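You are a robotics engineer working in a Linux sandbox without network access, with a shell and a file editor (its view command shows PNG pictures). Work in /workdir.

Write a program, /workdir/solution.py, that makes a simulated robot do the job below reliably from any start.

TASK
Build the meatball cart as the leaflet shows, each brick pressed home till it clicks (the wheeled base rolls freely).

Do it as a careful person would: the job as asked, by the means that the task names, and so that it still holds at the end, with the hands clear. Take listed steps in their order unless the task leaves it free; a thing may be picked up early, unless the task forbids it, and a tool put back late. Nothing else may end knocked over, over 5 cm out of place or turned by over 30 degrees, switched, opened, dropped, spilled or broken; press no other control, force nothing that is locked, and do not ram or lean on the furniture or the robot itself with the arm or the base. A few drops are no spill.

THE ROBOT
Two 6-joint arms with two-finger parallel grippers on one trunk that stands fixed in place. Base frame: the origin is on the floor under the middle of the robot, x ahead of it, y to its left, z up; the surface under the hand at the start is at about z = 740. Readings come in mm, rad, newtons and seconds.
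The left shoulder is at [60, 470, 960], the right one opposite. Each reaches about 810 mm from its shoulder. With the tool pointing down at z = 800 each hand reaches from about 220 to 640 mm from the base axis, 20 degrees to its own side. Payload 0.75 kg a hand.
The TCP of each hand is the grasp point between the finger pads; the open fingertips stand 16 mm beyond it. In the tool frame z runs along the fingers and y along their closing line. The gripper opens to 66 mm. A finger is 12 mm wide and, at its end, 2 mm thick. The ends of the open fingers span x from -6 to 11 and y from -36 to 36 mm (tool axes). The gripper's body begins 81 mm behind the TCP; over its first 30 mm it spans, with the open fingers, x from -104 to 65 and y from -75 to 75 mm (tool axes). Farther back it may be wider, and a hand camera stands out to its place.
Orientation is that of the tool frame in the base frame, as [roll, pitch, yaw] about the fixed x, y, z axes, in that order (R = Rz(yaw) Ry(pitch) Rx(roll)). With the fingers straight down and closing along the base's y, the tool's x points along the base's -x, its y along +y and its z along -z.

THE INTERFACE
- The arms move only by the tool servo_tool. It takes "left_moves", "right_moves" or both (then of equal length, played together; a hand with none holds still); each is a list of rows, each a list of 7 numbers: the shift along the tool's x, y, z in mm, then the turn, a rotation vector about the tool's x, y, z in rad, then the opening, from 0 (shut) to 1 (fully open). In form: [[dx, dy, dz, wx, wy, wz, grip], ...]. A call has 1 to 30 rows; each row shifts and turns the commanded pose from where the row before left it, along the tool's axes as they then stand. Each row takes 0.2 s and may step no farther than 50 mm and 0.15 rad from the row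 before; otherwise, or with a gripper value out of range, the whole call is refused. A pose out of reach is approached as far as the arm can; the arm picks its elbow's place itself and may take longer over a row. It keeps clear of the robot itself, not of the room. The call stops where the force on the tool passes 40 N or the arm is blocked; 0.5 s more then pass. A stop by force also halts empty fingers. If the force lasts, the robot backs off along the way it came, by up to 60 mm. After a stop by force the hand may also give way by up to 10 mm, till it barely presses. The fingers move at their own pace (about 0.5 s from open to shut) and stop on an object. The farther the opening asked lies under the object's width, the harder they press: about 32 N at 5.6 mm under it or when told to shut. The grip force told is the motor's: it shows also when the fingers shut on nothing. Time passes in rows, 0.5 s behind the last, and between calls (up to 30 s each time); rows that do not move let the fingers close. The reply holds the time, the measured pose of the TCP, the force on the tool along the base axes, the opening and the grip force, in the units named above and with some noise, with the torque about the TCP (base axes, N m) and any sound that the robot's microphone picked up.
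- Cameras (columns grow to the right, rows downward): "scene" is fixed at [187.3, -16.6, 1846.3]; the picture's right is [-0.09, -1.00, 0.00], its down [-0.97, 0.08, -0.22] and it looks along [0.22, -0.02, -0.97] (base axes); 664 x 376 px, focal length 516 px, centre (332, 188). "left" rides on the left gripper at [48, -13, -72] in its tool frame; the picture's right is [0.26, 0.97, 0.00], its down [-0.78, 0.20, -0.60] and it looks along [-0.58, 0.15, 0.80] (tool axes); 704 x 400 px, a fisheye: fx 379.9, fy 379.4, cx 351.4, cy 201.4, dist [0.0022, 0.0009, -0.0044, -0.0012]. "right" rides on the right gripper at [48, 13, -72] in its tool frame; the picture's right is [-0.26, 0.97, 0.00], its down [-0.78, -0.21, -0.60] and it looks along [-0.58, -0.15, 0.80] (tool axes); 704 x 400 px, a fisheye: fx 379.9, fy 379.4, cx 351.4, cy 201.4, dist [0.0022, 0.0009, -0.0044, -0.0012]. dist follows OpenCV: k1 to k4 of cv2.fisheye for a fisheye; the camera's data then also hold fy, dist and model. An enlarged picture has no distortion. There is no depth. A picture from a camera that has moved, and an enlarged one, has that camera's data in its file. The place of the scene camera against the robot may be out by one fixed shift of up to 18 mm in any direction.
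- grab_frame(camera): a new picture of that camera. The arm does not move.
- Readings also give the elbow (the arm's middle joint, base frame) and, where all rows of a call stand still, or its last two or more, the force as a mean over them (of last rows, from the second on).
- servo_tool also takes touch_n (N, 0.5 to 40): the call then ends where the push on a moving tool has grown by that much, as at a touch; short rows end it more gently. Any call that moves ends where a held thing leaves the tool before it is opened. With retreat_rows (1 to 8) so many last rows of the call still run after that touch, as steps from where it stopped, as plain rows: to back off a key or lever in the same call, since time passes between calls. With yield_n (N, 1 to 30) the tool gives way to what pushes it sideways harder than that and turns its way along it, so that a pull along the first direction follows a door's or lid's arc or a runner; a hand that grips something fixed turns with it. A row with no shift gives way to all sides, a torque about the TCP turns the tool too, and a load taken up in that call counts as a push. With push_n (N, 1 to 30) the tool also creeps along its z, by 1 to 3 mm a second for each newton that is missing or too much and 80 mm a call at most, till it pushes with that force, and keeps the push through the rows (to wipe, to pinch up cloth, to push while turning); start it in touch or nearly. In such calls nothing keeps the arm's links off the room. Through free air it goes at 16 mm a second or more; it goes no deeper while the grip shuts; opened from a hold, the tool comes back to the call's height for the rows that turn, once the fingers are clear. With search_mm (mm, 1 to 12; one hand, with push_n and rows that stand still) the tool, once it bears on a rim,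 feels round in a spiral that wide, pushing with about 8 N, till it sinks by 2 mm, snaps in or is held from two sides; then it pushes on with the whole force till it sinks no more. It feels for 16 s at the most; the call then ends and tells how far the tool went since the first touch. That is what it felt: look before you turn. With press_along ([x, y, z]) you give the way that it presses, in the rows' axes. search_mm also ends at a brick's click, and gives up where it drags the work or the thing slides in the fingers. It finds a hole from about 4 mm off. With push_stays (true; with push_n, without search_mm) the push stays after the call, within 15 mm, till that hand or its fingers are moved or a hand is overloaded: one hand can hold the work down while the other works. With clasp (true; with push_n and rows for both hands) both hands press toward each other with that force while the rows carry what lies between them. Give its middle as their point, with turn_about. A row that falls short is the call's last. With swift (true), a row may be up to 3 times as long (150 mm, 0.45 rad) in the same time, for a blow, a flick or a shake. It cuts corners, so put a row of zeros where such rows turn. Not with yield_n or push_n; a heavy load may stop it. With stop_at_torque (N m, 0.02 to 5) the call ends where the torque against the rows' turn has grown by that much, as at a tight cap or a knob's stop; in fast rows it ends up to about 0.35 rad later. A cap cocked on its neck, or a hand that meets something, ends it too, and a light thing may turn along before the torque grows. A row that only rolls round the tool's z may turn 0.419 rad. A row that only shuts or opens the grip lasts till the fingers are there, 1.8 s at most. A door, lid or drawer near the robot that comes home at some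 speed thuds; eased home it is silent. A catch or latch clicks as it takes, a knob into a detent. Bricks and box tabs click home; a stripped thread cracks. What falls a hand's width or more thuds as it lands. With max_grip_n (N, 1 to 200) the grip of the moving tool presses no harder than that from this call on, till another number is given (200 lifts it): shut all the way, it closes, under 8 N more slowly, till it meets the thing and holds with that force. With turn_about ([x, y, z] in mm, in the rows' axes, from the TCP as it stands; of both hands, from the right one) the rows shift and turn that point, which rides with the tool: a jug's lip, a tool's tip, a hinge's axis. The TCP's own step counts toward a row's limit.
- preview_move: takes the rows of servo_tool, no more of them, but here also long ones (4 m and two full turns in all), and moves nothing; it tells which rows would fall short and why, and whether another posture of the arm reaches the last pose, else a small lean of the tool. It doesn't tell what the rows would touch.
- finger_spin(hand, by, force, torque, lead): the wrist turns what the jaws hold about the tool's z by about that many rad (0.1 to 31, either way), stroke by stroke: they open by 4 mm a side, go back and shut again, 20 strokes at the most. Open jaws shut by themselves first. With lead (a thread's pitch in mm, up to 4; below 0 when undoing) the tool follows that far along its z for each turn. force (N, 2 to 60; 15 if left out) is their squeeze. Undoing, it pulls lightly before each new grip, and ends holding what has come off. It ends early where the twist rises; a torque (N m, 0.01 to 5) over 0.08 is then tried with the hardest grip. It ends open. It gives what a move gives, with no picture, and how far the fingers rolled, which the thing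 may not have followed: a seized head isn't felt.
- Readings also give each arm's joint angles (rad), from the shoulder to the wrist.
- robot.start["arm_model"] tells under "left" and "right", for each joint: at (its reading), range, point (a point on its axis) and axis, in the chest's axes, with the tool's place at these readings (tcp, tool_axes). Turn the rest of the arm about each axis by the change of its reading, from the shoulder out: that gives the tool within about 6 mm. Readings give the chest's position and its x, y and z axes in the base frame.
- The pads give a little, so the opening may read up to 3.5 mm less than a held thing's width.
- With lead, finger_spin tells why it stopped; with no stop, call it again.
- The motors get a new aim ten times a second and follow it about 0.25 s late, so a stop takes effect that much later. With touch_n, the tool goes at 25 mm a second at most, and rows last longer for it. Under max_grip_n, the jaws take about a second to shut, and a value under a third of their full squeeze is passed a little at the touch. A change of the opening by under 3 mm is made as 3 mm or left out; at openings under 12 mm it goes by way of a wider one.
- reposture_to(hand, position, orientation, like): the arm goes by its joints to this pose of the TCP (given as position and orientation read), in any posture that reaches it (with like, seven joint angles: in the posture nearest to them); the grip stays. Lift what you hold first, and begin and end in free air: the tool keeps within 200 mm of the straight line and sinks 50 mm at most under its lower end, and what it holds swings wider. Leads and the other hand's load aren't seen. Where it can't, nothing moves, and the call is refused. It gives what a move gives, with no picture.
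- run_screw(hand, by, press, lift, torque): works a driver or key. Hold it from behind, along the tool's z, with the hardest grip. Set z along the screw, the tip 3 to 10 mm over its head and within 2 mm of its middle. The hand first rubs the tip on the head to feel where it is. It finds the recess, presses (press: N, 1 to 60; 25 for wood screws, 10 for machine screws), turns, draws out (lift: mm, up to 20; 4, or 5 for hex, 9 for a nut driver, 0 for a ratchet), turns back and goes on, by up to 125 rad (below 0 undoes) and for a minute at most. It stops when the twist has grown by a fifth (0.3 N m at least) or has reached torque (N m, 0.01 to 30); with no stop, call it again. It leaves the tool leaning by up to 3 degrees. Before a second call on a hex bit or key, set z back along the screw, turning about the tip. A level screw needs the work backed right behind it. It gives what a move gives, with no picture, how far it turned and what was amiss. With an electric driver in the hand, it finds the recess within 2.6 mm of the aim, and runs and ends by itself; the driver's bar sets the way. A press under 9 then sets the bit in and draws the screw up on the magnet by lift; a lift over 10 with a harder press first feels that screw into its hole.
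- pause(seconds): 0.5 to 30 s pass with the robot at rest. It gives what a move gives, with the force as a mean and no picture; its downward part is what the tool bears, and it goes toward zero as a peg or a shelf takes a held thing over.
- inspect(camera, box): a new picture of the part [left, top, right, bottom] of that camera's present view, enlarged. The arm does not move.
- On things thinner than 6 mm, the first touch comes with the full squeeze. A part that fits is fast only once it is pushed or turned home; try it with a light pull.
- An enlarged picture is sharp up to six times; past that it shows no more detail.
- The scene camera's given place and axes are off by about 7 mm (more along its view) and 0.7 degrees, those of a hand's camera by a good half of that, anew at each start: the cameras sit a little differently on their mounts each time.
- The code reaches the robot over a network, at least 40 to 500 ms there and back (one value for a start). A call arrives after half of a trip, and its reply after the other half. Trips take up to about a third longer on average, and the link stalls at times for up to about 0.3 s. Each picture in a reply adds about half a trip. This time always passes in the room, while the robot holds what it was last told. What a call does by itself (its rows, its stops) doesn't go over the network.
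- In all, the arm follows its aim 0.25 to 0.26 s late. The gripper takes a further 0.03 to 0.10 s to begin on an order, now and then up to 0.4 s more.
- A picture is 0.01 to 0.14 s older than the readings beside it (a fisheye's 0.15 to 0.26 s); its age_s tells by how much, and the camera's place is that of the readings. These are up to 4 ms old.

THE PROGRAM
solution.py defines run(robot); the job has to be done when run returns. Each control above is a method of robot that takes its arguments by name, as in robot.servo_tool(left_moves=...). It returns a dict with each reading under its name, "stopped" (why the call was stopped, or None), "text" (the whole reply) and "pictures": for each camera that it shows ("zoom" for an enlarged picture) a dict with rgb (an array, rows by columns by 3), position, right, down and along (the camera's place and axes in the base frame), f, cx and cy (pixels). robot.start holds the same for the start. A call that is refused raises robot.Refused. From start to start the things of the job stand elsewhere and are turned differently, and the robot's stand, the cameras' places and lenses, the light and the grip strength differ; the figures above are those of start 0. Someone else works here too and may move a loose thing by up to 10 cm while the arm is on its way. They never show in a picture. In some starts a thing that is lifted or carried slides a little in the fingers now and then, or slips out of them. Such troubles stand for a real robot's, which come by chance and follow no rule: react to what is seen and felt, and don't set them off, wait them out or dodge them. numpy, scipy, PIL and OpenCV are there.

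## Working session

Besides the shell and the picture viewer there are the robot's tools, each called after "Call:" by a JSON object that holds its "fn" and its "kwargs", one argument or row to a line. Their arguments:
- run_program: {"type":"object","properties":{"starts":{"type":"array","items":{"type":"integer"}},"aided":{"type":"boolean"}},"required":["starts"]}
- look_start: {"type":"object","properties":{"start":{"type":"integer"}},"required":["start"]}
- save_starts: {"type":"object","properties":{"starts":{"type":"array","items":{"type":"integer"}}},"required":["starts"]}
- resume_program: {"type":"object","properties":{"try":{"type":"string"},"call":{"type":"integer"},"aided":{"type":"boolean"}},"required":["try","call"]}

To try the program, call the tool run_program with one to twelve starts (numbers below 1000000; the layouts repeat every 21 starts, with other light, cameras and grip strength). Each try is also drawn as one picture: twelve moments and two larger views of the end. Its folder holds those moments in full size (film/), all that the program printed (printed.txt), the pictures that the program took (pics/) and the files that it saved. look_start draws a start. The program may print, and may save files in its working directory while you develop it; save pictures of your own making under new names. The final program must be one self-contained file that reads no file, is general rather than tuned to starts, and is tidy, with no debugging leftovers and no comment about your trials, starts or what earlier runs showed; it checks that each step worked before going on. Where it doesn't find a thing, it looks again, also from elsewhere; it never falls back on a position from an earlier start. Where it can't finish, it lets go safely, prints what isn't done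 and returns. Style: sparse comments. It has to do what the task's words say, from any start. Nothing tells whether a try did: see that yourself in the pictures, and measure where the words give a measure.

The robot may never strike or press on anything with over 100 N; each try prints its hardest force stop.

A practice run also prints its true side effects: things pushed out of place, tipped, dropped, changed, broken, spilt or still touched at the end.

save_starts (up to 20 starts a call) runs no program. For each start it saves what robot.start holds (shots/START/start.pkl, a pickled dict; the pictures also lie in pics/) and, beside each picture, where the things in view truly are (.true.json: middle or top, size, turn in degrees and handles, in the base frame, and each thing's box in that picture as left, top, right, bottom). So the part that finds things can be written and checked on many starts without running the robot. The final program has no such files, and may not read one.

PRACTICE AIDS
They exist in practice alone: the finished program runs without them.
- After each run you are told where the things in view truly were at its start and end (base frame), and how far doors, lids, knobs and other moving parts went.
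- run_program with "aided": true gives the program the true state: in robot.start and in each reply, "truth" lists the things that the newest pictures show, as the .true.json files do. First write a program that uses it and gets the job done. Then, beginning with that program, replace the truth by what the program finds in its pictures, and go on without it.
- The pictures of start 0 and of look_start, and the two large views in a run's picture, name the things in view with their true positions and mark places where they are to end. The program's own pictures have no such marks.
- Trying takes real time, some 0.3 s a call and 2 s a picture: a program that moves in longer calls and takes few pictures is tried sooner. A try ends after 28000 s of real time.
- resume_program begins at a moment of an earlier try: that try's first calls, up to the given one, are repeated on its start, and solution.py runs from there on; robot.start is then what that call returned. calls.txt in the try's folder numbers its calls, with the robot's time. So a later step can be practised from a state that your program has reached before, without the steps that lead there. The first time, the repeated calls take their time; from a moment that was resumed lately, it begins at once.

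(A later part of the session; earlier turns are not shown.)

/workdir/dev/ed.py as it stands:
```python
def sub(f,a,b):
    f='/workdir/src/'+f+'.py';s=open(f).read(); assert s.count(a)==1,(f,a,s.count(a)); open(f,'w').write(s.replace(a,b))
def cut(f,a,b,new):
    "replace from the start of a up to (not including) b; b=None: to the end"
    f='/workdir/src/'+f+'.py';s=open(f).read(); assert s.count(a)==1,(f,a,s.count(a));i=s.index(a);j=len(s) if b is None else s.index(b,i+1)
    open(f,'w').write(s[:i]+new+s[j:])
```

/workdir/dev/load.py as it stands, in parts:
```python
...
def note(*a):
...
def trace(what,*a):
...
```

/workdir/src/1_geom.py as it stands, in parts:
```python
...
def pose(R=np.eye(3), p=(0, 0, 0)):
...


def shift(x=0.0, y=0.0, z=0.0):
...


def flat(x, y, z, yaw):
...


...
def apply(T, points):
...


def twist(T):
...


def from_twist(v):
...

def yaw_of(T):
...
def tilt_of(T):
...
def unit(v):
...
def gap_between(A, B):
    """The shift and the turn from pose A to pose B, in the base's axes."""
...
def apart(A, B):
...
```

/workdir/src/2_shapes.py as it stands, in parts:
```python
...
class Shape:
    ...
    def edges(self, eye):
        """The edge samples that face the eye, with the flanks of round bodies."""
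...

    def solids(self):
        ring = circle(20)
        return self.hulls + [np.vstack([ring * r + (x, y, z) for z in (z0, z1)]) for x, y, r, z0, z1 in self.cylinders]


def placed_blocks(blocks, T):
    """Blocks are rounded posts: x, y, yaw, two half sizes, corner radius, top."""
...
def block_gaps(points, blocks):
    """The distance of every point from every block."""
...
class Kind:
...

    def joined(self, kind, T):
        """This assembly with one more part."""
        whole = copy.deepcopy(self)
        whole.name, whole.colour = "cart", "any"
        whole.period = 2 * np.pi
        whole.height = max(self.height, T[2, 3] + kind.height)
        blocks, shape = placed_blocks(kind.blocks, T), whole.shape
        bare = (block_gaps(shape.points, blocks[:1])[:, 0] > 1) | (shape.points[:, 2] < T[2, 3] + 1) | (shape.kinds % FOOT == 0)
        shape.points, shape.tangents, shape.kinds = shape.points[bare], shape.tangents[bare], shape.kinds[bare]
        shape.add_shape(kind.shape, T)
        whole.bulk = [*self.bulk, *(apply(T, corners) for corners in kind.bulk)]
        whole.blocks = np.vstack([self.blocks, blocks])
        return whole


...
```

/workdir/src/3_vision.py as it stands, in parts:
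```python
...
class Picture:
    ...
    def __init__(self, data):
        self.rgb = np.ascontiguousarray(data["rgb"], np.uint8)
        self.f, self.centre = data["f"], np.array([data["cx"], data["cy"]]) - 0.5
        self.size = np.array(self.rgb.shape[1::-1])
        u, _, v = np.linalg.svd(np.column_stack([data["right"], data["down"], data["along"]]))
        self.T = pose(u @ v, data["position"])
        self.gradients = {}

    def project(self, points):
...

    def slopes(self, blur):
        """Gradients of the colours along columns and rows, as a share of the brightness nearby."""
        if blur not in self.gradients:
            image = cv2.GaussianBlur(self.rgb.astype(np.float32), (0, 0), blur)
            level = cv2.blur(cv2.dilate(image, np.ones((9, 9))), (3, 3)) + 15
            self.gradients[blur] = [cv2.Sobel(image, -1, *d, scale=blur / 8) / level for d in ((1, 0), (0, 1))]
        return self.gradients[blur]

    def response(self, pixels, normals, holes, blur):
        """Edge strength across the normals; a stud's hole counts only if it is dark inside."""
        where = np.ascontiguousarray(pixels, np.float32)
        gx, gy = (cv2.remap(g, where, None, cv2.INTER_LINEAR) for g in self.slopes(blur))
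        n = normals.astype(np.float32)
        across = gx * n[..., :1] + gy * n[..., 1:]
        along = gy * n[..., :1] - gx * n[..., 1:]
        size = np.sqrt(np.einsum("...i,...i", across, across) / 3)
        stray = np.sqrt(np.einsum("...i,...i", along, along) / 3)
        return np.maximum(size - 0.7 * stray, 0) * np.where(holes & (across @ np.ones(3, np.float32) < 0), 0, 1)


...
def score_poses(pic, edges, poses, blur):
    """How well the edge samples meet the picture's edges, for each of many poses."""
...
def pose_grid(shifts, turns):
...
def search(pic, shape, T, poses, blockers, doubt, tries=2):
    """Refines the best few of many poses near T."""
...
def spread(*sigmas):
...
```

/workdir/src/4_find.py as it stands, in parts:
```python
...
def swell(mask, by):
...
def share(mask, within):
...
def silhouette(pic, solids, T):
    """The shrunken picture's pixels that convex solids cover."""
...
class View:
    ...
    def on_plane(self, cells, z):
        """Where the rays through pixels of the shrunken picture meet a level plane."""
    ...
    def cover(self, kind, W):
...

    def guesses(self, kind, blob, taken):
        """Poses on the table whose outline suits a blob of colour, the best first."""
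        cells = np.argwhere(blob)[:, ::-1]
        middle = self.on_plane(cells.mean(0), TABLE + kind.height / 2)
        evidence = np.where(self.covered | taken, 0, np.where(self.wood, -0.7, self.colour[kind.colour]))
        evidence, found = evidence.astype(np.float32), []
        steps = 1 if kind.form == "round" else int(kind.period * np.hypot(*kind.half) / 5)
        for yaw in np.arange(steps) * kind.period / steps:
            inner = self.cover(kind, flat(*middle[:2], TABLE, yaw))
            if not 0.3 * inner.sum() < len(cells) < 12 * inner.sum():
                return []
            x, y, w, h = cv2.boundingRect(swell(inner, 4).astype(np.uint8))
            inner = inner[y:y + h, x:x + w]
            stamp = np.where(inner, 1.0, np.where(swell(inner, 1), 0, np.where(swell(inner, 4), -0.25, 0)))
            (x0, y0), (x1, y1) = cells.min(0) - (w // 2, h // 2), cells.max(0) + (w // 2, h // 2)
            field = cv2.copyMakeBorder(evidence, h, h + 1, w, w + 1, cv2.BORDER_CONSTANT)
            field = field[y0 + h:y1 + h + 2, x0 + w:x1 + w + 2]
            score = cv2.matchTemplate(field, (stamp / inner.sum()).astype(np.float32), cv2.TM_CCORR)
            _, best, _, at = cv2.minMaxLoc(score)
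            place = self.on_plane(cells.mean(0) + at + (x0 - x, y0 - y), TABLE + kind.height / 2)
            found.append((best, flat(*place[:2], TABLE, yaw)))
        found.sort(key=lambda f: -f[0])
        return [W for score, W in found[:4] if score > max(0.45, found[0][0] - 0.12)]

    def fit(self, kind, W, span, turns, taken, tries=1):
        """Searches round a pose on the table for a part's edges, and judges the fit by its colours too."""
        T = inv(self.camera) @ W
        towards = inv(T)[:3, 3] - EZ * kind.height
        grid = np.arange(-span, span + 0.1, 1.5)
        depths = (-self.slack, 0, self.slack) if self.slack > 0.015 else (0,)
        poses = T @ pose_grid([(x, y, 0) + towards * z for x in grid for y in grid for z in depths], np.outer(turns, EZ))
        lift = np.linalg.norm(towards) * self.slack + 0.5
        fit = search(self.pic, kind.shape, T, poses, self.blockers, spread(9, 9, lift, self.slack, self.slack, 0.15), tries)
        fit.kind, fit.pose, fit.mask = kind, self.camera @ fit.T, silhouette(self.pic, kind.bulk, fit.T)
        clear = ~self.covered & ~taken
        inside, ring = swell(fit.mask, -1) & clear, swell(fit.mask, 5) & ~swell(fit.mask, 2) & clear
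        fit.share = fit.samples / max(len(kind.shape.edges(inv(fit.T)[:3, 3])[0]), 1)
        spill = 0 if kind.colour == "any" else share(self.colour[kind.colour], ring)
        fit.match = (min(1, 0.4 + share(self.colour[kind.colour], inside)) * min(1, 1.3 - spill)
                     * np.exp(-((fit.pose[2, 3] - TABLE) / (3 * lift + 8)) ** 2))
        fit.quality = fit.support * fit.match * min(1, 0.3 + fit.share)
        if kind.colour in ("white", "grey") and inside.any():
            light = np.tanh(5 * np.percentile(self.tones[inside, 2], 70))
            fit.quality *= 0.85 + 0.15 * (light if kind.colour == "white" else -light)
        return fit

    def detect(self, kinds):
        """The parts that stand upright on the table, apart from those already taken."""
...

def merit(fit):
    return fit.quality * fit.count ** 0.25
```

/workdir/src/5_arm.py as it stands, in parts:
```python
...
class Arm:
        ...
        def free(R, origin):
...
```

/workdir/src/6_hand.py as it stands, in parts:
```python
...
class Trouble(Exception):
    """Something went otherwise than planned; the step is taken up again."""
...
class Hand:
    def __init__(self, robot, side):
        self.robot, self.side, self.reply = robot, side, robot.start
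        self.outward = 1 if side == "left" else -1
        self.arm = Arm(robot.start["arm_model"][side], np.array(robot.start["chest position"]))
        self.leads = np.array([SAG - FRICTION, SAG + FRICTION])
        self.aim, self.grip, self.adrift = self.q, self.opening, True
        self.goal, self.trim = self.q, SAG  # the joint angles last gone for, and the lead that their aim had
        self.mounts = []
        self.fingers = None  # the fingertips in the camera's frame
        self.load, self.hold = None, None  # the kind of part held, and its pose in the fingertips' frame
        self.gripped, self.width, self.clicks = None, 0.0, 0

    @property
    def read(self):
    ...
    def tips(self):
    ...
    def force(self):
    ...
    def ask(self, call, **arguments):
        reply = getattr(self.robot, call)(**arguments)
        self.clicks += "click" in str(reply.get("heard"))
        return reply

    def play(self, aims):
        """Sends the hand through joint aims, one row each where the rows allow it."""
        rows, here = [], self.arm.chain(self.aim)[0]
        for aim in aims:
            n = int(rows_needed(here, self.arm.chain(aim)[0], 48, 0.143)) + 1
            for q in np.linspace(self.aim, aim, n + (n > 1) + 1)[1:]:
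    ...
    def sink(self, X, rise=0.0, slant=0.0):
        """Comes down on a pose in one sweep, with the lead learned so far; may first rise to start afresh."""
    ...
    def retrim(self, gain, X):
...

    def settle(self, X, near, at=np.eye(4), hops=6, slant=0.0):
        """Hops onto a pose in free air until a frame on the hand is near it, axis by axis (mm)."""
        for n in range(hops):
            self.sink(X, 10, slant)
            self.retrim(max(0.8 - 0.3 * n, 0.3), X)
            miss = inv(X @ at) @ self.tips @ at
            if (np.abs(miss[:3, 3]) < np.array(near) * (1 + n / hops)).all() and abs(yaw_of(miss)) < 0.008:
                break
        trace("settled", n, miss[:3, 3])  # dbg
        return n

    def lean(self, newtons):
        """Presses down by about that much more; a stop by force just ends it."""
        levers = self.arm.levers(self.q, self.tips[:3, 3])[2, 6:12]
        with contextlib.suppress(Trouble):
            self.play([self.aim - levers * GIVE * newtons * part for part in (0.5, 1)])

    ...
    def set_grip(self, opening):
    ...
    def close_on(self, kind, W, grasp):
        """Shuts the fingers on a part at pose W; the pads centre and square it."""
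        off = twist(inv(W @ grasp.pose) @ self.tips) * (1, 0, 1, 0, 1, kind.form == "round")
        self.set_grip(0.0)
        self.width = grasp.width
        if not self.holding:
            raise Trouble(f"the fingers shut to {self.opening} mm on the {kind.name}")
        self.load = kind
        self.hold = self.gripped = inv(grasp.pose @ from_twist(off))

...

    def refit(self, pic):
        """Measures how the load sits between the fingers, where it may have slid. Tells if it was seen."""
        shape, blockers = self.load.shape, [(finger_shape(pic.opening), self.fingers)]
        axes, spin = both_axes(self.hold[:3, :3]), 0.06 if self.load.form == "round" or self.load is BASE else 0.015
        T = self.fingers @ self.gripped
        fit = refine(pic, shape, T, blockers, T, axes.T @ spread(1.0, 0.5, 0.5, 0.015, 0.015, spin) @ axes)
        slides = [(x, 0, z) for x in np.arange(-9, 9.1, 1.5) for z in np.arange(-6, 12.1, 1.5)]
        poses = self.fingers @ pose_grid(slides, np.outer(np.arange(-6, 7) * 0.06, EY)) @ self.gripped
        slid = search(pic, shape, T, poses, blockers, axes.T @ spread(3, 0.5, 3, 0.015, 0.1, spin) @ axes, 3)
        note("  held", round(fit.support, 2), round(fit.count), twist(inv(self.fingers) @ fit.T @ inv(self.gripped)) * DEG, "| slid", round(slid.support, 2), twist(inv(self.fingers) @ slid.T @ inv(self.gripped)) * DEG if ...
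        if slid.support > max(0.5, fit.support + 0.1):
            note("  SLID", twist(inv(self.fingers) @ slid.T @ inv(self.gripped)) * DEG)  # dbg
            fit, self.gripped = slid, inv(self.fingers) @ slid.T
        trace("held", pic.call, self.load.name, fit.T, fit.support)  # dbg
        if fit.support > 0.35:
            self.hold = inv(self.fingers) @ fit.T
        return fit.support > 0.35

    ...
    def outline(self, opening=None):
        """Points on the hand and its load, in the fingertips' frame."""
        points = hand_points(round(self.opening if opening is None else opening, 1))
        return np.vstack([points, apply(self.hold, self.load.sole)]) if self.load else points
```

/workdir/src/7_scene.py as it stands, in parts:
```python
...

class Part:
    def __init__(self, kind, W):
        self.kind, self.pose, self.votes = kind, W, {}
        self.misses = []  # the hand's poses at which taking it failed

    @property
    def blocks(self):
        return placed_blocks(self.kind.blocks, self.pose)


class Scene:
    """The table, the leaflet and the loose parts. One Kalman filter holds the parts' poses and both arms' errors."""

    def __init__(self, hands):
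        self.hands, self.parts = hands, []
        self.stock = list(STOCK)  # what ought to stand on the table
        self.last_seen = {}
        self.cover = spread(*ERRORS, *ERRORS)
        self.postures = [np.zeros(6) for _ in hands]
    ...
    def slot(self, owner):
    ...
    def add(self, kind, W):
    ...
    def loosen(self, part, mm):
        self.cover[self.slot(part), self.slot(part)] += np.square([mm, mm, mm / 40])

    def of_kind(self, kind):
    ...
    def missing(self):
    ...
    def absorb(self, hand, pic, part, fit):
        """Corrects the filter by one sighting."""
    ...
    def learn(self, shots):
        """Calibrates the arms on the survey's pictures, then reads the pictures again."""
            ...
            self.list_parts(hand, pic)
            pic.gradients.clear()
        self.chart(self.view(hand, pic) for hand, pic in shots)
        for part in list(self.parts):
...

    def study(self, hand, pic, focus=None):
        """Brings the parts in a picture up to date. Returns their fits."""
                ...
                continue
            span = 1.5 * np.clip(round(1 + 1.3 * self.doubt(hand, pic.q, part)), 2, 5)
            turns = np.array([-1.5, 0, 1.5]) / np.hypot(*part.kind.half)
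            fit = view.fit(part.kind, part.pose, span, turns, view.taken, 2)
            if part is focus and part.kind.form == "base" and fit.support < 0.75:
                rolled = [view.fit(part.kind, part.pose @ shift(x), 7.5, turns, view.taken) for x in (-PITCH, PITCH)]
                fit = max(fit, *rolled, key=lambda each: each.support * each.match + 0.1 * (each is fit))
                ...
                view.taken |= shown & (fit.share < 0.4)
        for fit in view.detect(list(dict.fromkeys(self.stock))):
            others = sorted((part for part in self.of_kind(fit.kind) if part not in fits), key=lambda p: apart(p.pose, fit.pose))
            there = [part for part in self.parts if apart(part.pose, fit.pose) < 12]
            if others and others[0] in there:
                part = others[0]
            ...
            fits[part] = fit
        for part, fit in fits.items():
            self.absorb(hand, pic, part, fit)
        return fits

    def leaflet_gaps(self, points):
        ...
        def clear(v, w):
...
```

```bash
cd /workdir; cp -r src src_025; cat > /tmp/e.py <<'E'
exec(open('/workdir/dev/ed.py').read())
# memory
sub('3_vision','''        self.gradients = {}
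''','')
cut('3_vision','    def slopes(','    def response','''    @functools.lru_cache(maxsize=3)
    def slopes(self, blur):
        """Gradients of the colours along columns and rows, as a share of the brightness nearby."""
        image = cv2.GaussianBlur(self.rgb.astype(np.float32), (0, 0), blur)
        level = cv2.blur(cv2.dilate(image, np.ones((9, 9))), (3, 3)) + 15
        return [cv2.Sobel(image, -1, *d, scale=blur / 8) / level for d in ((1, 0), (0, 1))]

''')
s=open('/workdir/src/7_scene.py').read().replace('            pic.gradients.clear()\n','');open('/workdir/src/7_scene.py','w').write(s)
# shapes
sub('2_shapes','''    def solids(self):
''','''    def lying(self, W):
        """A copy whose foot is what lies lowest at a pose."""
        shape, heights = copy.copy(self), self.points @ W[2, :3]
        shape.kinds = np.where(self.kinds % FOOT > 0, self.kinds, np.where(heights < heights.min() + 1.5, FOOT, EDGE))
        return shape

    def solids(self):
''')
sub('2_shapes','''    def joined(self, kind, T):''','''    @functools.cached_property
    def corners(self):
        return np.vstack(self.shape.solids())

    def resting(self, R):
        """The part's pose when it is turned so and lies with its middle over the origin."""
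        points = self.corners @ R.T
        return pose(R, -np.r_[(points.min(0) + points.max(0))[:2] / 2, points[:, 2].min()])

    def sides(self, angle=np.pi / 2):
        """Its poses when tipped by an angle, to each side that makes a difference."""
        yaws = np.arange(0, self.period - 0.01, np.pi / 8 if self.form == "round" else np.pi / 2)
        return [self.resting(rot(EY * angle) @ rot(EZ * yaw)) for yaw in yaws]

    def joined(self, kind, T):''')
# find
sub('4_find','''    def fit(self, kind, W, span, turns, taken, tries=1):''','''    def fit(self, kind, W, span, turns, taken, tries=1, others=()):''')
sub('4_find','''        fit = search(self.pic, kind.shape, T, poses, self.blockers, spread(9, 9, lift, self.slack, self.slack, 0.15), tries)
''','''        doubt = spread(9, 9, lift, self.slack, self.slack, 0.15)
        fit = search(self.pic, kind.shape, T, poses, self.hiding(others), doubt, tries)
''')
sub('4_find','''    def guesses(self''','''    def hiding(self, parts):
        return self.blockers + [(part.kind.shape, inv(self.camera) @ part.pose) for part in parts]

    def guesses(self''')
sub('4_find','''

def merit(fit):''','''
    def fit_freely(self, kind, W, others):
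        """Fits a part that may lie any way up, and on other parts."""
        T, grid = inv(self.camera) @ W, np.arange(-4.5, 4.6, 1.5)
        poses = inv(self.camera) @ pose_grid(list(itertools.product(grid, grid, (-3, 0, 3))), [EZ * 0]) @ W
        fit = search(self.pic, kind.shape.lying(W), T, poses, self.hiding(others), spread(3, 3, 3, 0.12, 0.12, 0.12))
        fit.kind, fit.pose, fit.mask = kind, self.camera @ fit.T, silhouette(self.pic, kind.bulk, fit.T)
        body = apply(fit.pose, np.vstack([kind.sole + EZ * z for z in (0.5, min(3.8, kind.height), kind.height * (kind is not SLOPE))]))
        sunk = max([TABLE - body[:, 2].min()] + [-block_gaps(body, part.blocks).min() for part in others])
        inside, ring = swell(fit.mask, -1) & ~self.covered, swell(fit.mask, 5) & ~swell(fit.mask, 2) & ~self.covered
        fit.match = min(1, 0.2 + share(self.colour[kind.colour], inside)) * min(1, 1.3 - share(self.colour[kind.colour], ring & ~self.taken))
        fit.quality = fit.support * fit.match * min(1, fit.count / 35) * np.clip(2.5 - sunk / 2, 0, 1)
        return fit

    def seek(self, kind, middle, others):
        """Searches round a point for a part that has fallen, trying every way in which it could have come to rest."""
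        steps = np.arange(-125, 125.1, 1.25)
        field = np.stack(np.meshgrid(steps + middle[0], steps + middle[1], [0.0], indexing="ij"), -1).reshape(-1, 3)
        floor = np.full(len(field), TABLE)
        for block in [block for part in others for block in part.blocks if block[3] > STUD_R]:
            floor = np.where(block_gaps(field, block[None])[:, 0] < 0, np.maximum(floor, block[6] + STUD_H / 2), floor)
        field, floor = (field + np.outer(floor, EZ)).reshape(len(steps), -1, 3), floor.reshape(len(steps), -1)
        leans = np.array(list(itertools.product(np.arange(-5, 6) * 0.15, repeat=2)))
        tilts = np.array([pose(rot(unit(np.array([b, -a, 0])) * np.arctan(np.hypot(a, b)))) for a, b in leans])
        own = swell(self.colour[kind.colour], 2) & ~self.covered
        starts, spots = [], field[::2, ::2].reshape(-1, 3)
        for rest in [np.eye(4), kind.resting(DOWN), *kind.sides()]:
            size = apply(rest, kind.corners).max(0)
            sole = np.array(list(itertools.product(*(np.linspace(-h, h, int(h / 5) + 2) for h in size[:2] - 1.5), [0])))
            pixels = self.pic.project(apply(inv(self.camera), spots + EZ * size[2] * 0.7))
            column, row = (pixels // SHRINK).astype(int).clip(0, np.array(own.shape[::-1]) - 1).T
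            here = spots[own[row, column] & self.pic.inside(pixels)] * (1, 1, 0)
            period = kind.period if abs(rest[2, 2]) > 0.5 else 2 * np.pi
            for yaw in np.arange(0, period, 3 / np.hypot(*size[:2])) if len(here) else ():
                feet = apply(flat(0, 0, 0, yaw), sole)
                cells = np.round(((here[:, None] + feet)[..., :2] - field[0, 0, :2]) / 1.25).astype(int).clip(0, len(steps) - 1)
                heights = (floor[cells[..., 0], cells[..., 1]][:, None].astype(np.float32) - (leans @ feet[:, :2].T).astype(np.float32)).max(2)
                poses = tilts[(heights + 3 * np.hypot(*leans.T)).argmin(1)] @ flat(0, 0, 0, yaw) @ rest
                poses[:, :3, 3] += here + np.outer(heights.min(1), EZ)
                like = flat(*np.median(here, 0)[:2], TABLE + 20, yaw) @ rest
                points, tangents, kinds = kind.shape.lying(like).edges(apply(inv(like), self.camera[:3, 3]))
                scores = score_poses(self.pic, (points, tangents, kinds), inv(self.camera) @ poses, 3.0)
                starts += [(scores[n] * (kinds <= HOLE).sum() ** 0.15, poses[n]) for n in np.argsort(-scores)[:1]]
        starts.sort(key=lambda start: -start[0])
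        return max((self.fit_freely(kind, W, others) for _, W in starts[:30]), key=merit, default=None)


def merit(fit):''')
# scene
sub('7_scene','''        self.misses = []  # the hand's poses at which taking it failed

    @property
    def blocks(self):
        return placed_blocks(self.kind.blocks, self.pose)
''','''        self.misses = []  # the hand's poses at which taking it failed

    @property
    def astray(self):
        """Whether it lies otherwise than upright on the table."""
        return self.pose[2, 3] > TABLE + 0.01 or self.pose[2, 2] < 0.9999

    @property
    def blocks(self):
        if not self.astray:
            return placed_blocks(self.kind.blocks, self.pose)
        points = apply(self.pose, self.kind.corners)
        middle, size, degrees = cv2.minAreaRect(points[:, :2].astype(np.float32))
        return np.array([(*middle, np.radians(degrees), size[0] / 2, size[1] / 2, 0, points[:, 2].max())])
''')
sub('7_scene','''class Part:''','''def settled(kind, W, eye=None):
    """A pose put right by what is known of the table; its error lies along the way from the eye."""
    gap = apply(W, kind.corners)[:, 2].min() - TABLE
    if gap < 5:
        ray = EZ if eye is None else W[:3, 3] - eye
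        W = shift(*-gap * ray / ray[2]) @ W
    return level(W) if gap < 5 and tilt_of(W) < 0.12 else W


class Part:''')
sub('7_scene','''        self.cover[self.slot(part), self.slot(part)] += np.square([mm, mm, mm / 40])
''','''        if part in self.parts:
            self.cover[self.slot(part), self.slot(part)] += np.square([mm, mm, mm / 40])

    def near(self, W, reach, without=None):
        return [part for part in self.parts if part is not without and apart(part.pose, W) < reach]
''')
cut('7_scene','    def study(','            span = 1.5','''    def study(self, hand, pic, focus=None, sought=None):
        """Brings the parts in a picture up to date, and may seek a fallen one. Returns their fits."""
        view, fits = self.view(hand, pic), {}
        self.loosen(focus, 1.0)
        for part in sorted(self.parts, key=lambda part: (not part.astray, part is not focus)):
            shown = view.cover(part.kind, part.pose) & ~view.covered & ~view.taken
            if shown.sum() < 60:
                continue
            others = [other for other in self.near(part.pose, 120, part) if part.astray or other.astray]
''')
sub('7_scene','''            fit = view.fit(part.kind, part.pose, span, turns, view.taken, 2)
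            if part is focus and part.kind.form == "base" and fit.support < 0.75:
                rolled = [view.fit(part.kind, part.pose @ shift(x), 7.5, turns, view.taken) for x in (-PITCH, PITCH)]''','''            if part.astray:
                fit = view.fit_freely(part.kind, part.pose, others)
                fit.share = 1.0
            else:
                fit = view.fit(part.kind, part.pose, span, turns, view.taken, 2, others)
            if part is focus and part.kind.form == "base" and fit.support < 0.75:
                rolled = [view.fit(part.kind, part.pose @ shift(x), 7.5, turns, view.taken, 1, others) for x in (-PITCH, PITCH)]''')
sub('7_scene','''        for fit in view.detect(list(dict.fromkeys(self.stock))):
            others = sorted((part for part in self.of_kind(fit.kind) if part not in fits), key=lambda p: apart(p.pose, fit.pose))
''','''        for fit in view.detect(list(dict.fromkeys(self.stock))):
            others = sorted((part for part in self.of_kind(fit.kind) if part not in fits and not part.astray),
                            key=lambda part: apart(part.pose, fit.pose))
''')
sub('7_scene','''        for part, fit in fits.items():
            self.absorb(hand, pic, part, fit)
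        return fits
''','''        if sought in self.missing():
            middle = view.on_plane(np.array(view.taken.shape) / 2, TABLE + 20)
            fit = view.seek(sought, middle, self.near(shift(*middle), 220))
            note("FALLEN", *((round(fit.quality, 2), round(fit.count), fit.pose[:3, 3].round(), round(tilt_of(fit.pose), 2)) if fit else ()))  # dbg
            trace("track", pic.call, sought, fit.T, fit.support, fit.quality, fit.count, 1, True, view.blockers) if fit else 0  # dbg
            if fit and fit.quality > 0.55:
                part = self.add(sought, fit.pose)
                part.pose, fits[part] = fit.pose, fit
        for part, fit in sorted(fits.items(), key=lambda item: item[0].astray):
            camera = hand.arm.tips(pic.q) @ inv(hand.fingers)
            if part.astray:
                part.pose = settled(part.kind, camera @ fit.T, camera[:3, 3])
            else:
                self.absorb(hand, pic, part, fit)
        return fits
''')
# hand
sub('6_hand','''        reply = getattr(self.robot, call)(**arguments)
        self.clicks += "click" in str(reply.get("heard"))
        return reply
''','''        try:
            reply = getattr(self.robot, call)(**arguments)
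        except self.robot.Refused as refusal:
            self.aim, self.adrift = self.q, True
            raise Trouble(refusal) from refusal
        heard = str(reply.get("heard"))
        self.clicks += heard.count("click") - heard.count("pop")
        return reply
''')
sub('6_hand','''        self.gripped, self.width, self.clicks = None, 0.0, 0
''','''        self.grasp, self.gripped = None, None  # how it was taken, and its pose after the last slide
        self.clicks = 0  # less the pops of bricks that came loose again
''')
cut('6_hand','    def settle(','    def lean(','''    def settle(self, X, near, at=np.eye(4), hops=6, rise=10.0, slant=0.0):
        """Hops onto a pose until a frame on the hand is near it, axis by axis (mm). Tells if the way was free."""
        for n in range(hops):
            self.sink(X, rise, slant)
            if self.force[2] > 12 and self.tips[2, 3] > X[2, 3] + 1.5:
                note("  bump", gap_between(X, self.tips)[:3], self.force)  # dbg
                return False
            self.retrim(max(0.8 - 0.3 * n, 0.3), X)
            miss = inv(X @ at) @ self.tips @ at
            if (np.abs(miss[:3, 3]) < np.array(near) * (1 + n / hops)).all() and abs(yaw_of(miss)) < 0.008:
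                break
        trace("settled", n, miss[:3, 3])  # dbg
        return True

''')
cut('6_hand','        off = twist(inv(W @ grasp.pose)','    def refit','''        off = twist(inv(W @ grasp.pose) @ self.tips) * (1, 0, 1, 0, 1, grasp.spins)
        self.set_grip(0.0)
        self.grasp = grasp
        if not self.holding:
            raise Trouble(f"the fingers shut to {self.opening} mm on the {kind.name}")
        self.load = kind
        self.hold = self.gripped = inv(grasp.pose @ from_twist(off))

    @property
    def holding(self):
        return self.grip == 0 and -4.5 < self.opening - self.grasp.width < 1.5

''')
sub('6_hand','''0.06 if self.load.form == "round" or self.load is BASE else 0.015''','''0.06 if self.grasp.spins else 0.015''')
sub('6_hand','''apply(self.hold, self.load.sole)])''','''apply(self.hold, np.vstack([self.load.sole, self.load.bulk[0]]))])''')
E
python3 /tmp/e.py && python3 -c "exec(open('/workdir/dev/load.py').read())"
```

```text
(no output)
```

```bash
cd /workdir && wc -l src/*.py && cat src/1_geom.py src/2_shapes.py
```

```text
   97 src/1_geom.py
  232 src/2_shapes.py
  145 src/3_vision.py
  206 src/4_find.py
  129 src/5_arm.py
  240 src/6_hand.py
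  326 src/7_scene.py
  208 src/8_plan.py
  392 src/9_job.py
 1975 total
"""Builds the meatball cart of the leaflet from the loose bricks on the table."""
import contextlib
import copy
import functools
import itertools

import cv2
import numpy as np
from scipy.linalg import block_diag
from scipy.optimize import linear_sum_assignment
from scipy.spatial import ConvexHull
from scipy.spatial.transform import Rotation

EX, EY, EZ = np.eye(3)


# ---------------------------------------------------------------- poses

def rot(vector):
    return cv2.Rodrigues(np.asarray(vector, float))[0]


def rotvec(R):
    return Rotation.from_matrix(R).as_rotvec()


def pose(R=np.eye(3), p=(0, 0, 0)):
    T = np.eye(4)
    T[:3, :3], T[:3, 3] = R, p
    return T


def shift(x=0.0, y=0.0, z=0.0):
    return pose(p=(x, y, z))


def flat(x, y, z, yaw):
    return pose(rot(EZ * yaw), (x, y, z))


def inv(T):
    return pose(T[:3, :3].T, -T[:3, :3].T @ T[:3, 3])


def apply(T, points):
    return np.asarray(points, float) @ T[:3, :3].T + T[:3, 3]


def twist(T):
    return np.r_[T[:3, 3], rotvec(T[:3, :3])]


def from_twist(v):
    return pose(rot(v[3:]), v[:3])


def yaw_of(T):
    return np.arctan2(T[1, 0] - T[0, 1], T[0, 0] + T[1, 1])


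def tilt_of(T):
    return np.arccos(np.clip(T[2, 2], -1, 1))


def unit(v):
    return v / (np.linalg.norm(v, axis=-1, keepdims=True) + 1e-12)


def wrap(angle, period=2 * np.pi):
    return (angle + period / 2) % period - period / 2


def box_corners(x0, x1, y0, y1, z0, z1):
    return np.array(list(itertools.product((x0, x1), (y0, y1), (z0, z1))), float)


def circle(n):
    a = (np.arange(n) + 0.5) * 2 * np.pi / n
    return np.c_[np.cos(a), np.sin(a), np.zeros(n)]


def gap_between(A, B):
    """The shift and the turn from pose A to pose B, in the base's axes."""
    return np.r_[B[:3, 3] - A[:3, 3], rotvec(B[:3, :3] @ A[:3, :3].T)]


def between(A, B, t):
    gap = gap_between(A, B) * t
    return pose(rot(gap[3:]) @ A[:3, :3], A[:3, 3] + gap[:3])


def apart(A, B):
    return np.hypot(*(A[:2, 3] - B[:2, 3]))


def both_axes(R):
    return np.kron(np.eye(2), R)


# ---------------------------------------------------------------- the parts

PITCH, BRICK, PLATE, PLAY = 16.0, 19.2, 6.4, 0.2
STUD_R, HOLE_R, STUD_H = 4.7, 2.75, 4.3
DECK, WHEEL_R, AXLE = 31.6, 14.5, 49.0
EDGE, HOLE, RIM, FOOT = range(4)


class Shape:
    """Convex solids and upright cylinders, with samples along their edges."""

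    def __init__(self):
        self.hulls, self.planes = [], []
        self.cylinders = np.zeros((0, 5))
        self.points, self.tangents = np.zeros((0, 3)), np.zeros((0, 3))
        self.kinds = np.zeros(0, int)

    def add_edge(self, points, tangents, kind=EDGE):
        self.points = np.vstack([self.points, points])
        self.tangents = np.vstack([self.tangents, np.broadcast_to(tangents, np.shape(points))])
        self.kinds = np.r_[self.kinds, np.broadcast_to(kind, len(points))]

    def add_line(self, a, b, kind=EDGE):
        a, b = np.array(a, float), np.array(b, float)
        n = max(2, int(np.linalg.norm(b - a) / 1.6))
        self.add_edge(a + np.outer((np.arange(n) + 1) / (n + 1), b - a), unit(b - a), kind)

    def add_ring(self, centre, radius, kind, n=12):
        self.add_edge(centre + radius * circle(n), np.cross(EZ, circle(n)), kind)

    def add_hull(self, corners):
        self.hulls.append(np.array(corners, float))
        self.planes.append(np.unique(ConvexHull(corners).equations.round(5), axis=0))

    def add_prism(self, outline, half_width):
        """A convex outline of (x, z) points, drawn out along y."""
        self.add_hull([(x, y, z) for x, z in outline for y in (-half_width, half_width)])
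        floor = min(z for _, z in outline)
        for (x0, z0), (x1, z1) in zip(outline, outline[1:] + outline[:1]):
            if abs(x0) == outline[1][0]:
                self.add_line((x0, -half_width, z0), (x0, half_width, z0), FOOT if z0 == floor else EDGE)
            for y in (-half_width, half_width):
                self.add_line((x0, y, z0), (x1, y, z1), FOOT if z0 == z1 == floor else EDGE)

    def add_stud(self, x, y, z):
        self.cylinders = np.vstack([self.cylinders, (x, y, STUD_R, z, z + STUD_H)])
        self.add_ring((x, y, z + STUD_H), HOLE_R, HOLE)
        self.add_ring((x, y, z + STUD_H), STUD_R, RIM)

    def add_shape(self, other, T):
        for corners in other.hulls:
            self.add_hull(apply(T, corners))
        c = other.cylinders.copy()
        c[:, :2] = c[:, :2] @ T[:2, :2].T + T[:2, 3]
        c[:, 3:] += T[2, 3]
        self.cylinders = np.vstack([self.cylinders, c])
        self.add_edge(apply(T, other.points), other.tangents @ T[:3, :3].T, other.kinds)

    def hides(self, eye, points, grow=-0.12):
        """Which points lie behind the solids, as seen from the eye."""
        ray = points - eye
        hidden = np.zeros(len(points), bool)
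        with np.errstate(divide="ignore", invalid="ignore"):
            for planes in self.planes:
                slope = ray @ planes[:, :3].T
                t = (grow - planes[:, :3] @ eye - planes[:, 3]) / np.where(slope == 0, 1e-12, slope)
                enter = np.where(slope < 0, t, 0).max(1)
                hidden |= enter < np.where(slope >= 0, t, 1).min(1).clip(max=1)
            if len(self.cylinders):
                c, ray = self.cylinders, ray[~hidden]
                off = eye[:2] - c[:, :2]
                a = (ray[:, :2] ** 2).sum(1)[:, None]
                b = ray[:, :2] @ off.T
                root = np.sqrt(b * b - a * ((off ** 2).sum(1) - (c[:, 2] + grow) ** 2))
                t0, t1 = (c[:, 3] - grow - eye[2]) / ray[:, 2:], (c[:, 4] + grow - eye[2]) / ray[:, 2:]
                enter = np.maximum((-b - root) / a, np.minimum(t0, t1)).clip(min=0)
                leave = np.minimum((-b + root) / a, np.maximum(t0, t1)).clip(max=1)
                hidden[~hidden] = (enter < leave).any(1)
        return hidden

    def edges(self, eye):
        """The edge samples that face the eye, with the flanks of round bodies."""
        points, tangents, kinds = [self.points], [self.tangents], [self.kinds]
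        for x, y, r, z0, z1 in self.cylinders[self.cylinders[:, 2] > STUD_R + 1]:
            d = eye[:2] - (x, y)
            if np.linalg.norm(d) > r + 1:
                z = np.linspace(z0 + 1, z1 - 1, 11)
                for side in (-1, 1):
                    a = np.arctan2(d[1], d[0]) + side * np.arccos(r / np.linalg.norm(d))
                    points.append(np.outer(z, EZ) + (x + r * np.cos(a), y + r * np.sin(a), 0))
                    tangents.append(np.tile(EZ, (len(z), 1)))
                    kinds.append(np.full(len(z), EDGE))
        points, tangents, kinds = np.vstack(points), np.vstack(tangents), np.concatenate(kinds)
        seen = ~self.hides(eye, points)
        return points[seen], tangents[seen], kinds[seen]

    def lying(self, W):
        """A copy whose foot is what lies lowest at a pose."""
        shape, heights = copy.copy(self), self.points @ W[2, :3]
        shape.kinds = np.where(self.kinds % FOOT > 0, self.kinds, np.where(heights < heights.min() + 1.5, FOOT, EDGE))
        return shape

    def solids(self):
        ring = circle(20)
        return self.hulls + [np.vstack([ring * r + (x, y, z) for z in (z0, z1)]) for x, y, r, z0, z1 in self.cylinders]


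def placed_blocks(blocks, T):
    """Blocks are rounded posts: x, y, yaw, two half sizes, corner radius, top."""
    blocks = np.array(blocks, float)
    blocks[:, :2] = blocks[:, :2] @ T[:2, :2].T + T[:2, 3]
    blocks[:, 2] += yaw_of(T)
    blocks[:, 6] += T[2, 3]
    return blocks


def block_gaps(points, blocks):
    """The distance of every point from every block."""
    x, y, yaw, a, b, r, top = blocks.T
    dx, dy = points[:, :1] - x, points[:, 1:2] - y
    u = np.abs(dx * np.cos(yaw) + dy * np.sin(yaw)) - a + r
    v = np.abs(dy * np.cos(yaw) - dx * np.sin(yaw)) - b + r
    side = np.hypot(u.clip(min=0), v.clip(min=0)) + np.maximum(u, v).clip(max=0) - r
    above = points[:, 2:] - top
    return np.hypot(side.clip(min=0), above.clip(min=0)) + np.maximum(side, above).clip(max=0)


class Kind:
    """A sort of part; its frame lies in the middle of its underside, x along nx."""

    def __init__(self, name, colour, form, nx, ny, height):
        self.name, self.colour, self.form = name, colour, form
        self.nx, self.ny, self.height = nx, ny, height
        self.half = a, b = np.array([nx, ny]) * PITCH / 2 - PLAY
        self.period = np.pi * (2 if form == "slope" else 1 if nx != ny else 1 / 2 if nx > 1 else 1 / 8)
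        self.turns = np.array([-2, 0, 2]) / np.hypot(a, b)
        self.shape = shape = Shape()
        self.blocks = [(0, 0, 0, a, b, 0, height)]
        if form == "round":
            shape.cylinders = np.array([(0, 0, a, 0, height)])
            shape.add_ring((0, 0, height), a, EDGE, 24 * nx)
            shape.add_ring((0, 0, 0), a, FOOT, 24 * nx)
            self.blocks = [(0, 0, 0, a, a, a, height)]
            self.turns = np.arange(-4, 5) * np.pi / 18 if nx > 1 else np.zeros(1)
        elif form == "slope":
            shape.add_prism([(-a, 0), (a, 0), (a, 3.8), (-8, height), (-a, height)], b)
        else:
            low = height - PLATE if form == "base" else 0
            shape.add_prism([(-a, low), (a, low), (a, height), (-a, height)], b)
        if form == "base":
            tyre = WHEEL_R * circle(16)[:, [0, 2, 1]]
            for x, side in itertools.product((-AXLE, AXLE), (-1, 1)):
                shape.add_hull(np.vstack([tyre + (x, side * y, WHEEL_R) for y in (33, 45)]))
                self.blocks.append((x, side * 39, 0, WHEEL_R, 6, 0, 2 * WHEEL_R))
        self.bulk = shape.solids()
        sole = [np.linspace(-h, h, int(h / 5) + 2) for h in (a, 45 if form == "base" else b)]
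        self.sole = np.vstack([circle(12) * a, 0 * EZ]) if form == "round" else np.array(list(itertools.product(*sole, [0])))
        self.studs = [((i - (nx - 1) / 2) * PITCH, (j - (ny - 1) / 2) * PITCH)
                      for i in range(1 if form == "slope" else nx) for j in range(ny)]
        for x, y in self.studs:
            shape.add_stud(x, y, height)
            self.blocks.append((x, y, 0, STUD_R, STUD_R, STUD_R, height + STUD_H))

    def corners(self):
        return np.vstack(self.shape.solids())

    def resting(self, R):
        """The part's pose when it is turned so and lies with its middle over the origin."""
        points = self.corners @ R.T
        return pose(R, -np.r_[(points.min(0) + points.max(0))[:2] / 2, points[:, 2].min()])

    def sides(self, angle=np.pi / 2):
        """Its poses when tipped by an angle, to each side that makes a difference."""
        yaws = np.arange(0, self.period - 0.01, np.pi / 8 if self.form == "round" else np.pi / 2)
        return [self.resting(rot(EY * angle) @ rot(EZ * yaw)) for yaw in yaws]

    def joined(self, kind, T):
        """This assembly with one more part."""
        whole = copy.deepcopy(self)
        whole.name, whole.colour = "cart", "any"
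        whole.period = 2 * np.pi
        whole.height = max(self.height, T[2, 3] + kind.height)
        blocks, shape = placed_blocks(kind.blocks, T), whole.shape
        bare = (block_gaps(shape.points, blocks[:1])[:, 0] > 1) | (shape.points[:, 2] < T[2, 3] + 1) | (shape.kinds % FOOT == 0)
        shape.points, shape.tangents, shape.kinds = shape.points[bare], shape.tangents[bare], shape.kinds[bare]
        shape.add_shape(kind.shape, T)
        whole.bulk = [*self.bulk, *(apply(T, corners) for corners in kind.bulk)]
        whole.blocks = np.vstack([self.blocks, blocks])
        return whole


BASE = Kind("wheeled base", "dark", "base", 8, 4, DECK)
BLUE = Kind("blue 2x4 brick", "blue", "box", 4, 2, BRICK)
BAR = Kind("white 1x4 brick", "white", "box", 4, 1, BRICK)
GREEN = Kind("green round brick", "green", "round", 2, 2, BRICK)
COUNTER = Kind("yellow 3x4 plate", "yellow", "box", 4, 3, PLATE)
GREY = Kind("grey round brick", "grey", "round", 2, 2, BRICK)
LID = Kind("black 2x2 plate", "dark", "box", 2, 2, PLATE)
BOWLS = Kind("white round brick", "white", "round", 2, 2, BRICK)
ORANGE = Kind("orange 2x2 brick", "orange", "box", 2, 2, BRICK)
CHILLI = Kind("red 1x1 round brick", "red", "round", 1, 1, BRICK)
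SOY = Kind("brown 1x1 round brick", "brown", "round", 1, 1, BRICK)
WINDOW = Kind("window frame", "white", "box", 4, 1, 2 * BRICK)
ROOF = Kind("red 2x8 plate", "red", "box", 8, 2, PLATE)
RIDGE = Kind("white 2x2 brick", "white", "box", 2, 2, BRICK)
SLOPE = Kind("red sloped brick", "red", "slope", 3, 2, BRICK)
LAMP = Kind("yellow round brick", "yellow", "round", 2, 2, BRICK)


def seat(along, across, plates, quarter_turns=0):
    """A part's pose on the base: its middle in studs from the corner stud, its level in plates."""
    return flat((along - 3.5) * PITCH, (across - 1.5) * PITCH, DECK + plates * PLATE, quarter_turns * np.pi / 2)


# The leaflet: step, part, place.
LEAFLET = [
    (2, BLUE, seat(0.5, 1.5, 0, 1)), (2, BLUE, seat(6.5, 1.5, 0, 1)),
    (3, BAR, seat(3.5, 0, 0)), (3, GREEN, seat(3.5, 2.5, 0)),
    (4, COUNTER, seat(1, 1.5, 3, 1)), (4, COUNTER, seat(6, 1.5, 3, 1)),
    (5, GREY, seat(3.5, 2.5, 3)), (5, LID, seat(3.5, 2.5, 6)),
    (6, BOWLS, seat(5.5, 0.5, 4)), (6, ORANGE, seat(1.5, 1.5, 4)),
    (7, CHILLI, seat(2, 0, 4)), (7, SOY, seat(5, 3, 4)),
    (8, WINDOW, seat(0, 1.5, 4, 1)), (8, WINDOW, seat(7, 1.5, 4, 1)),
    (9, ROOF, seat(3.5, 1.5, 10)),
    (10, RIDGE, seat(3.5, 1.5, 11)), (10, SLOPE, seat(1, 1.5, 11, 2)), (10, SLOPE, seat(6, 1.5, 11)),
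    (11, LAMP, seat(3.5, 1.5, 14)),
]
STOCK = [BASE] + [kind for _, kind, _ in LEAFLET]
KINDS = list(dict.fromkeys(STOCK))
```

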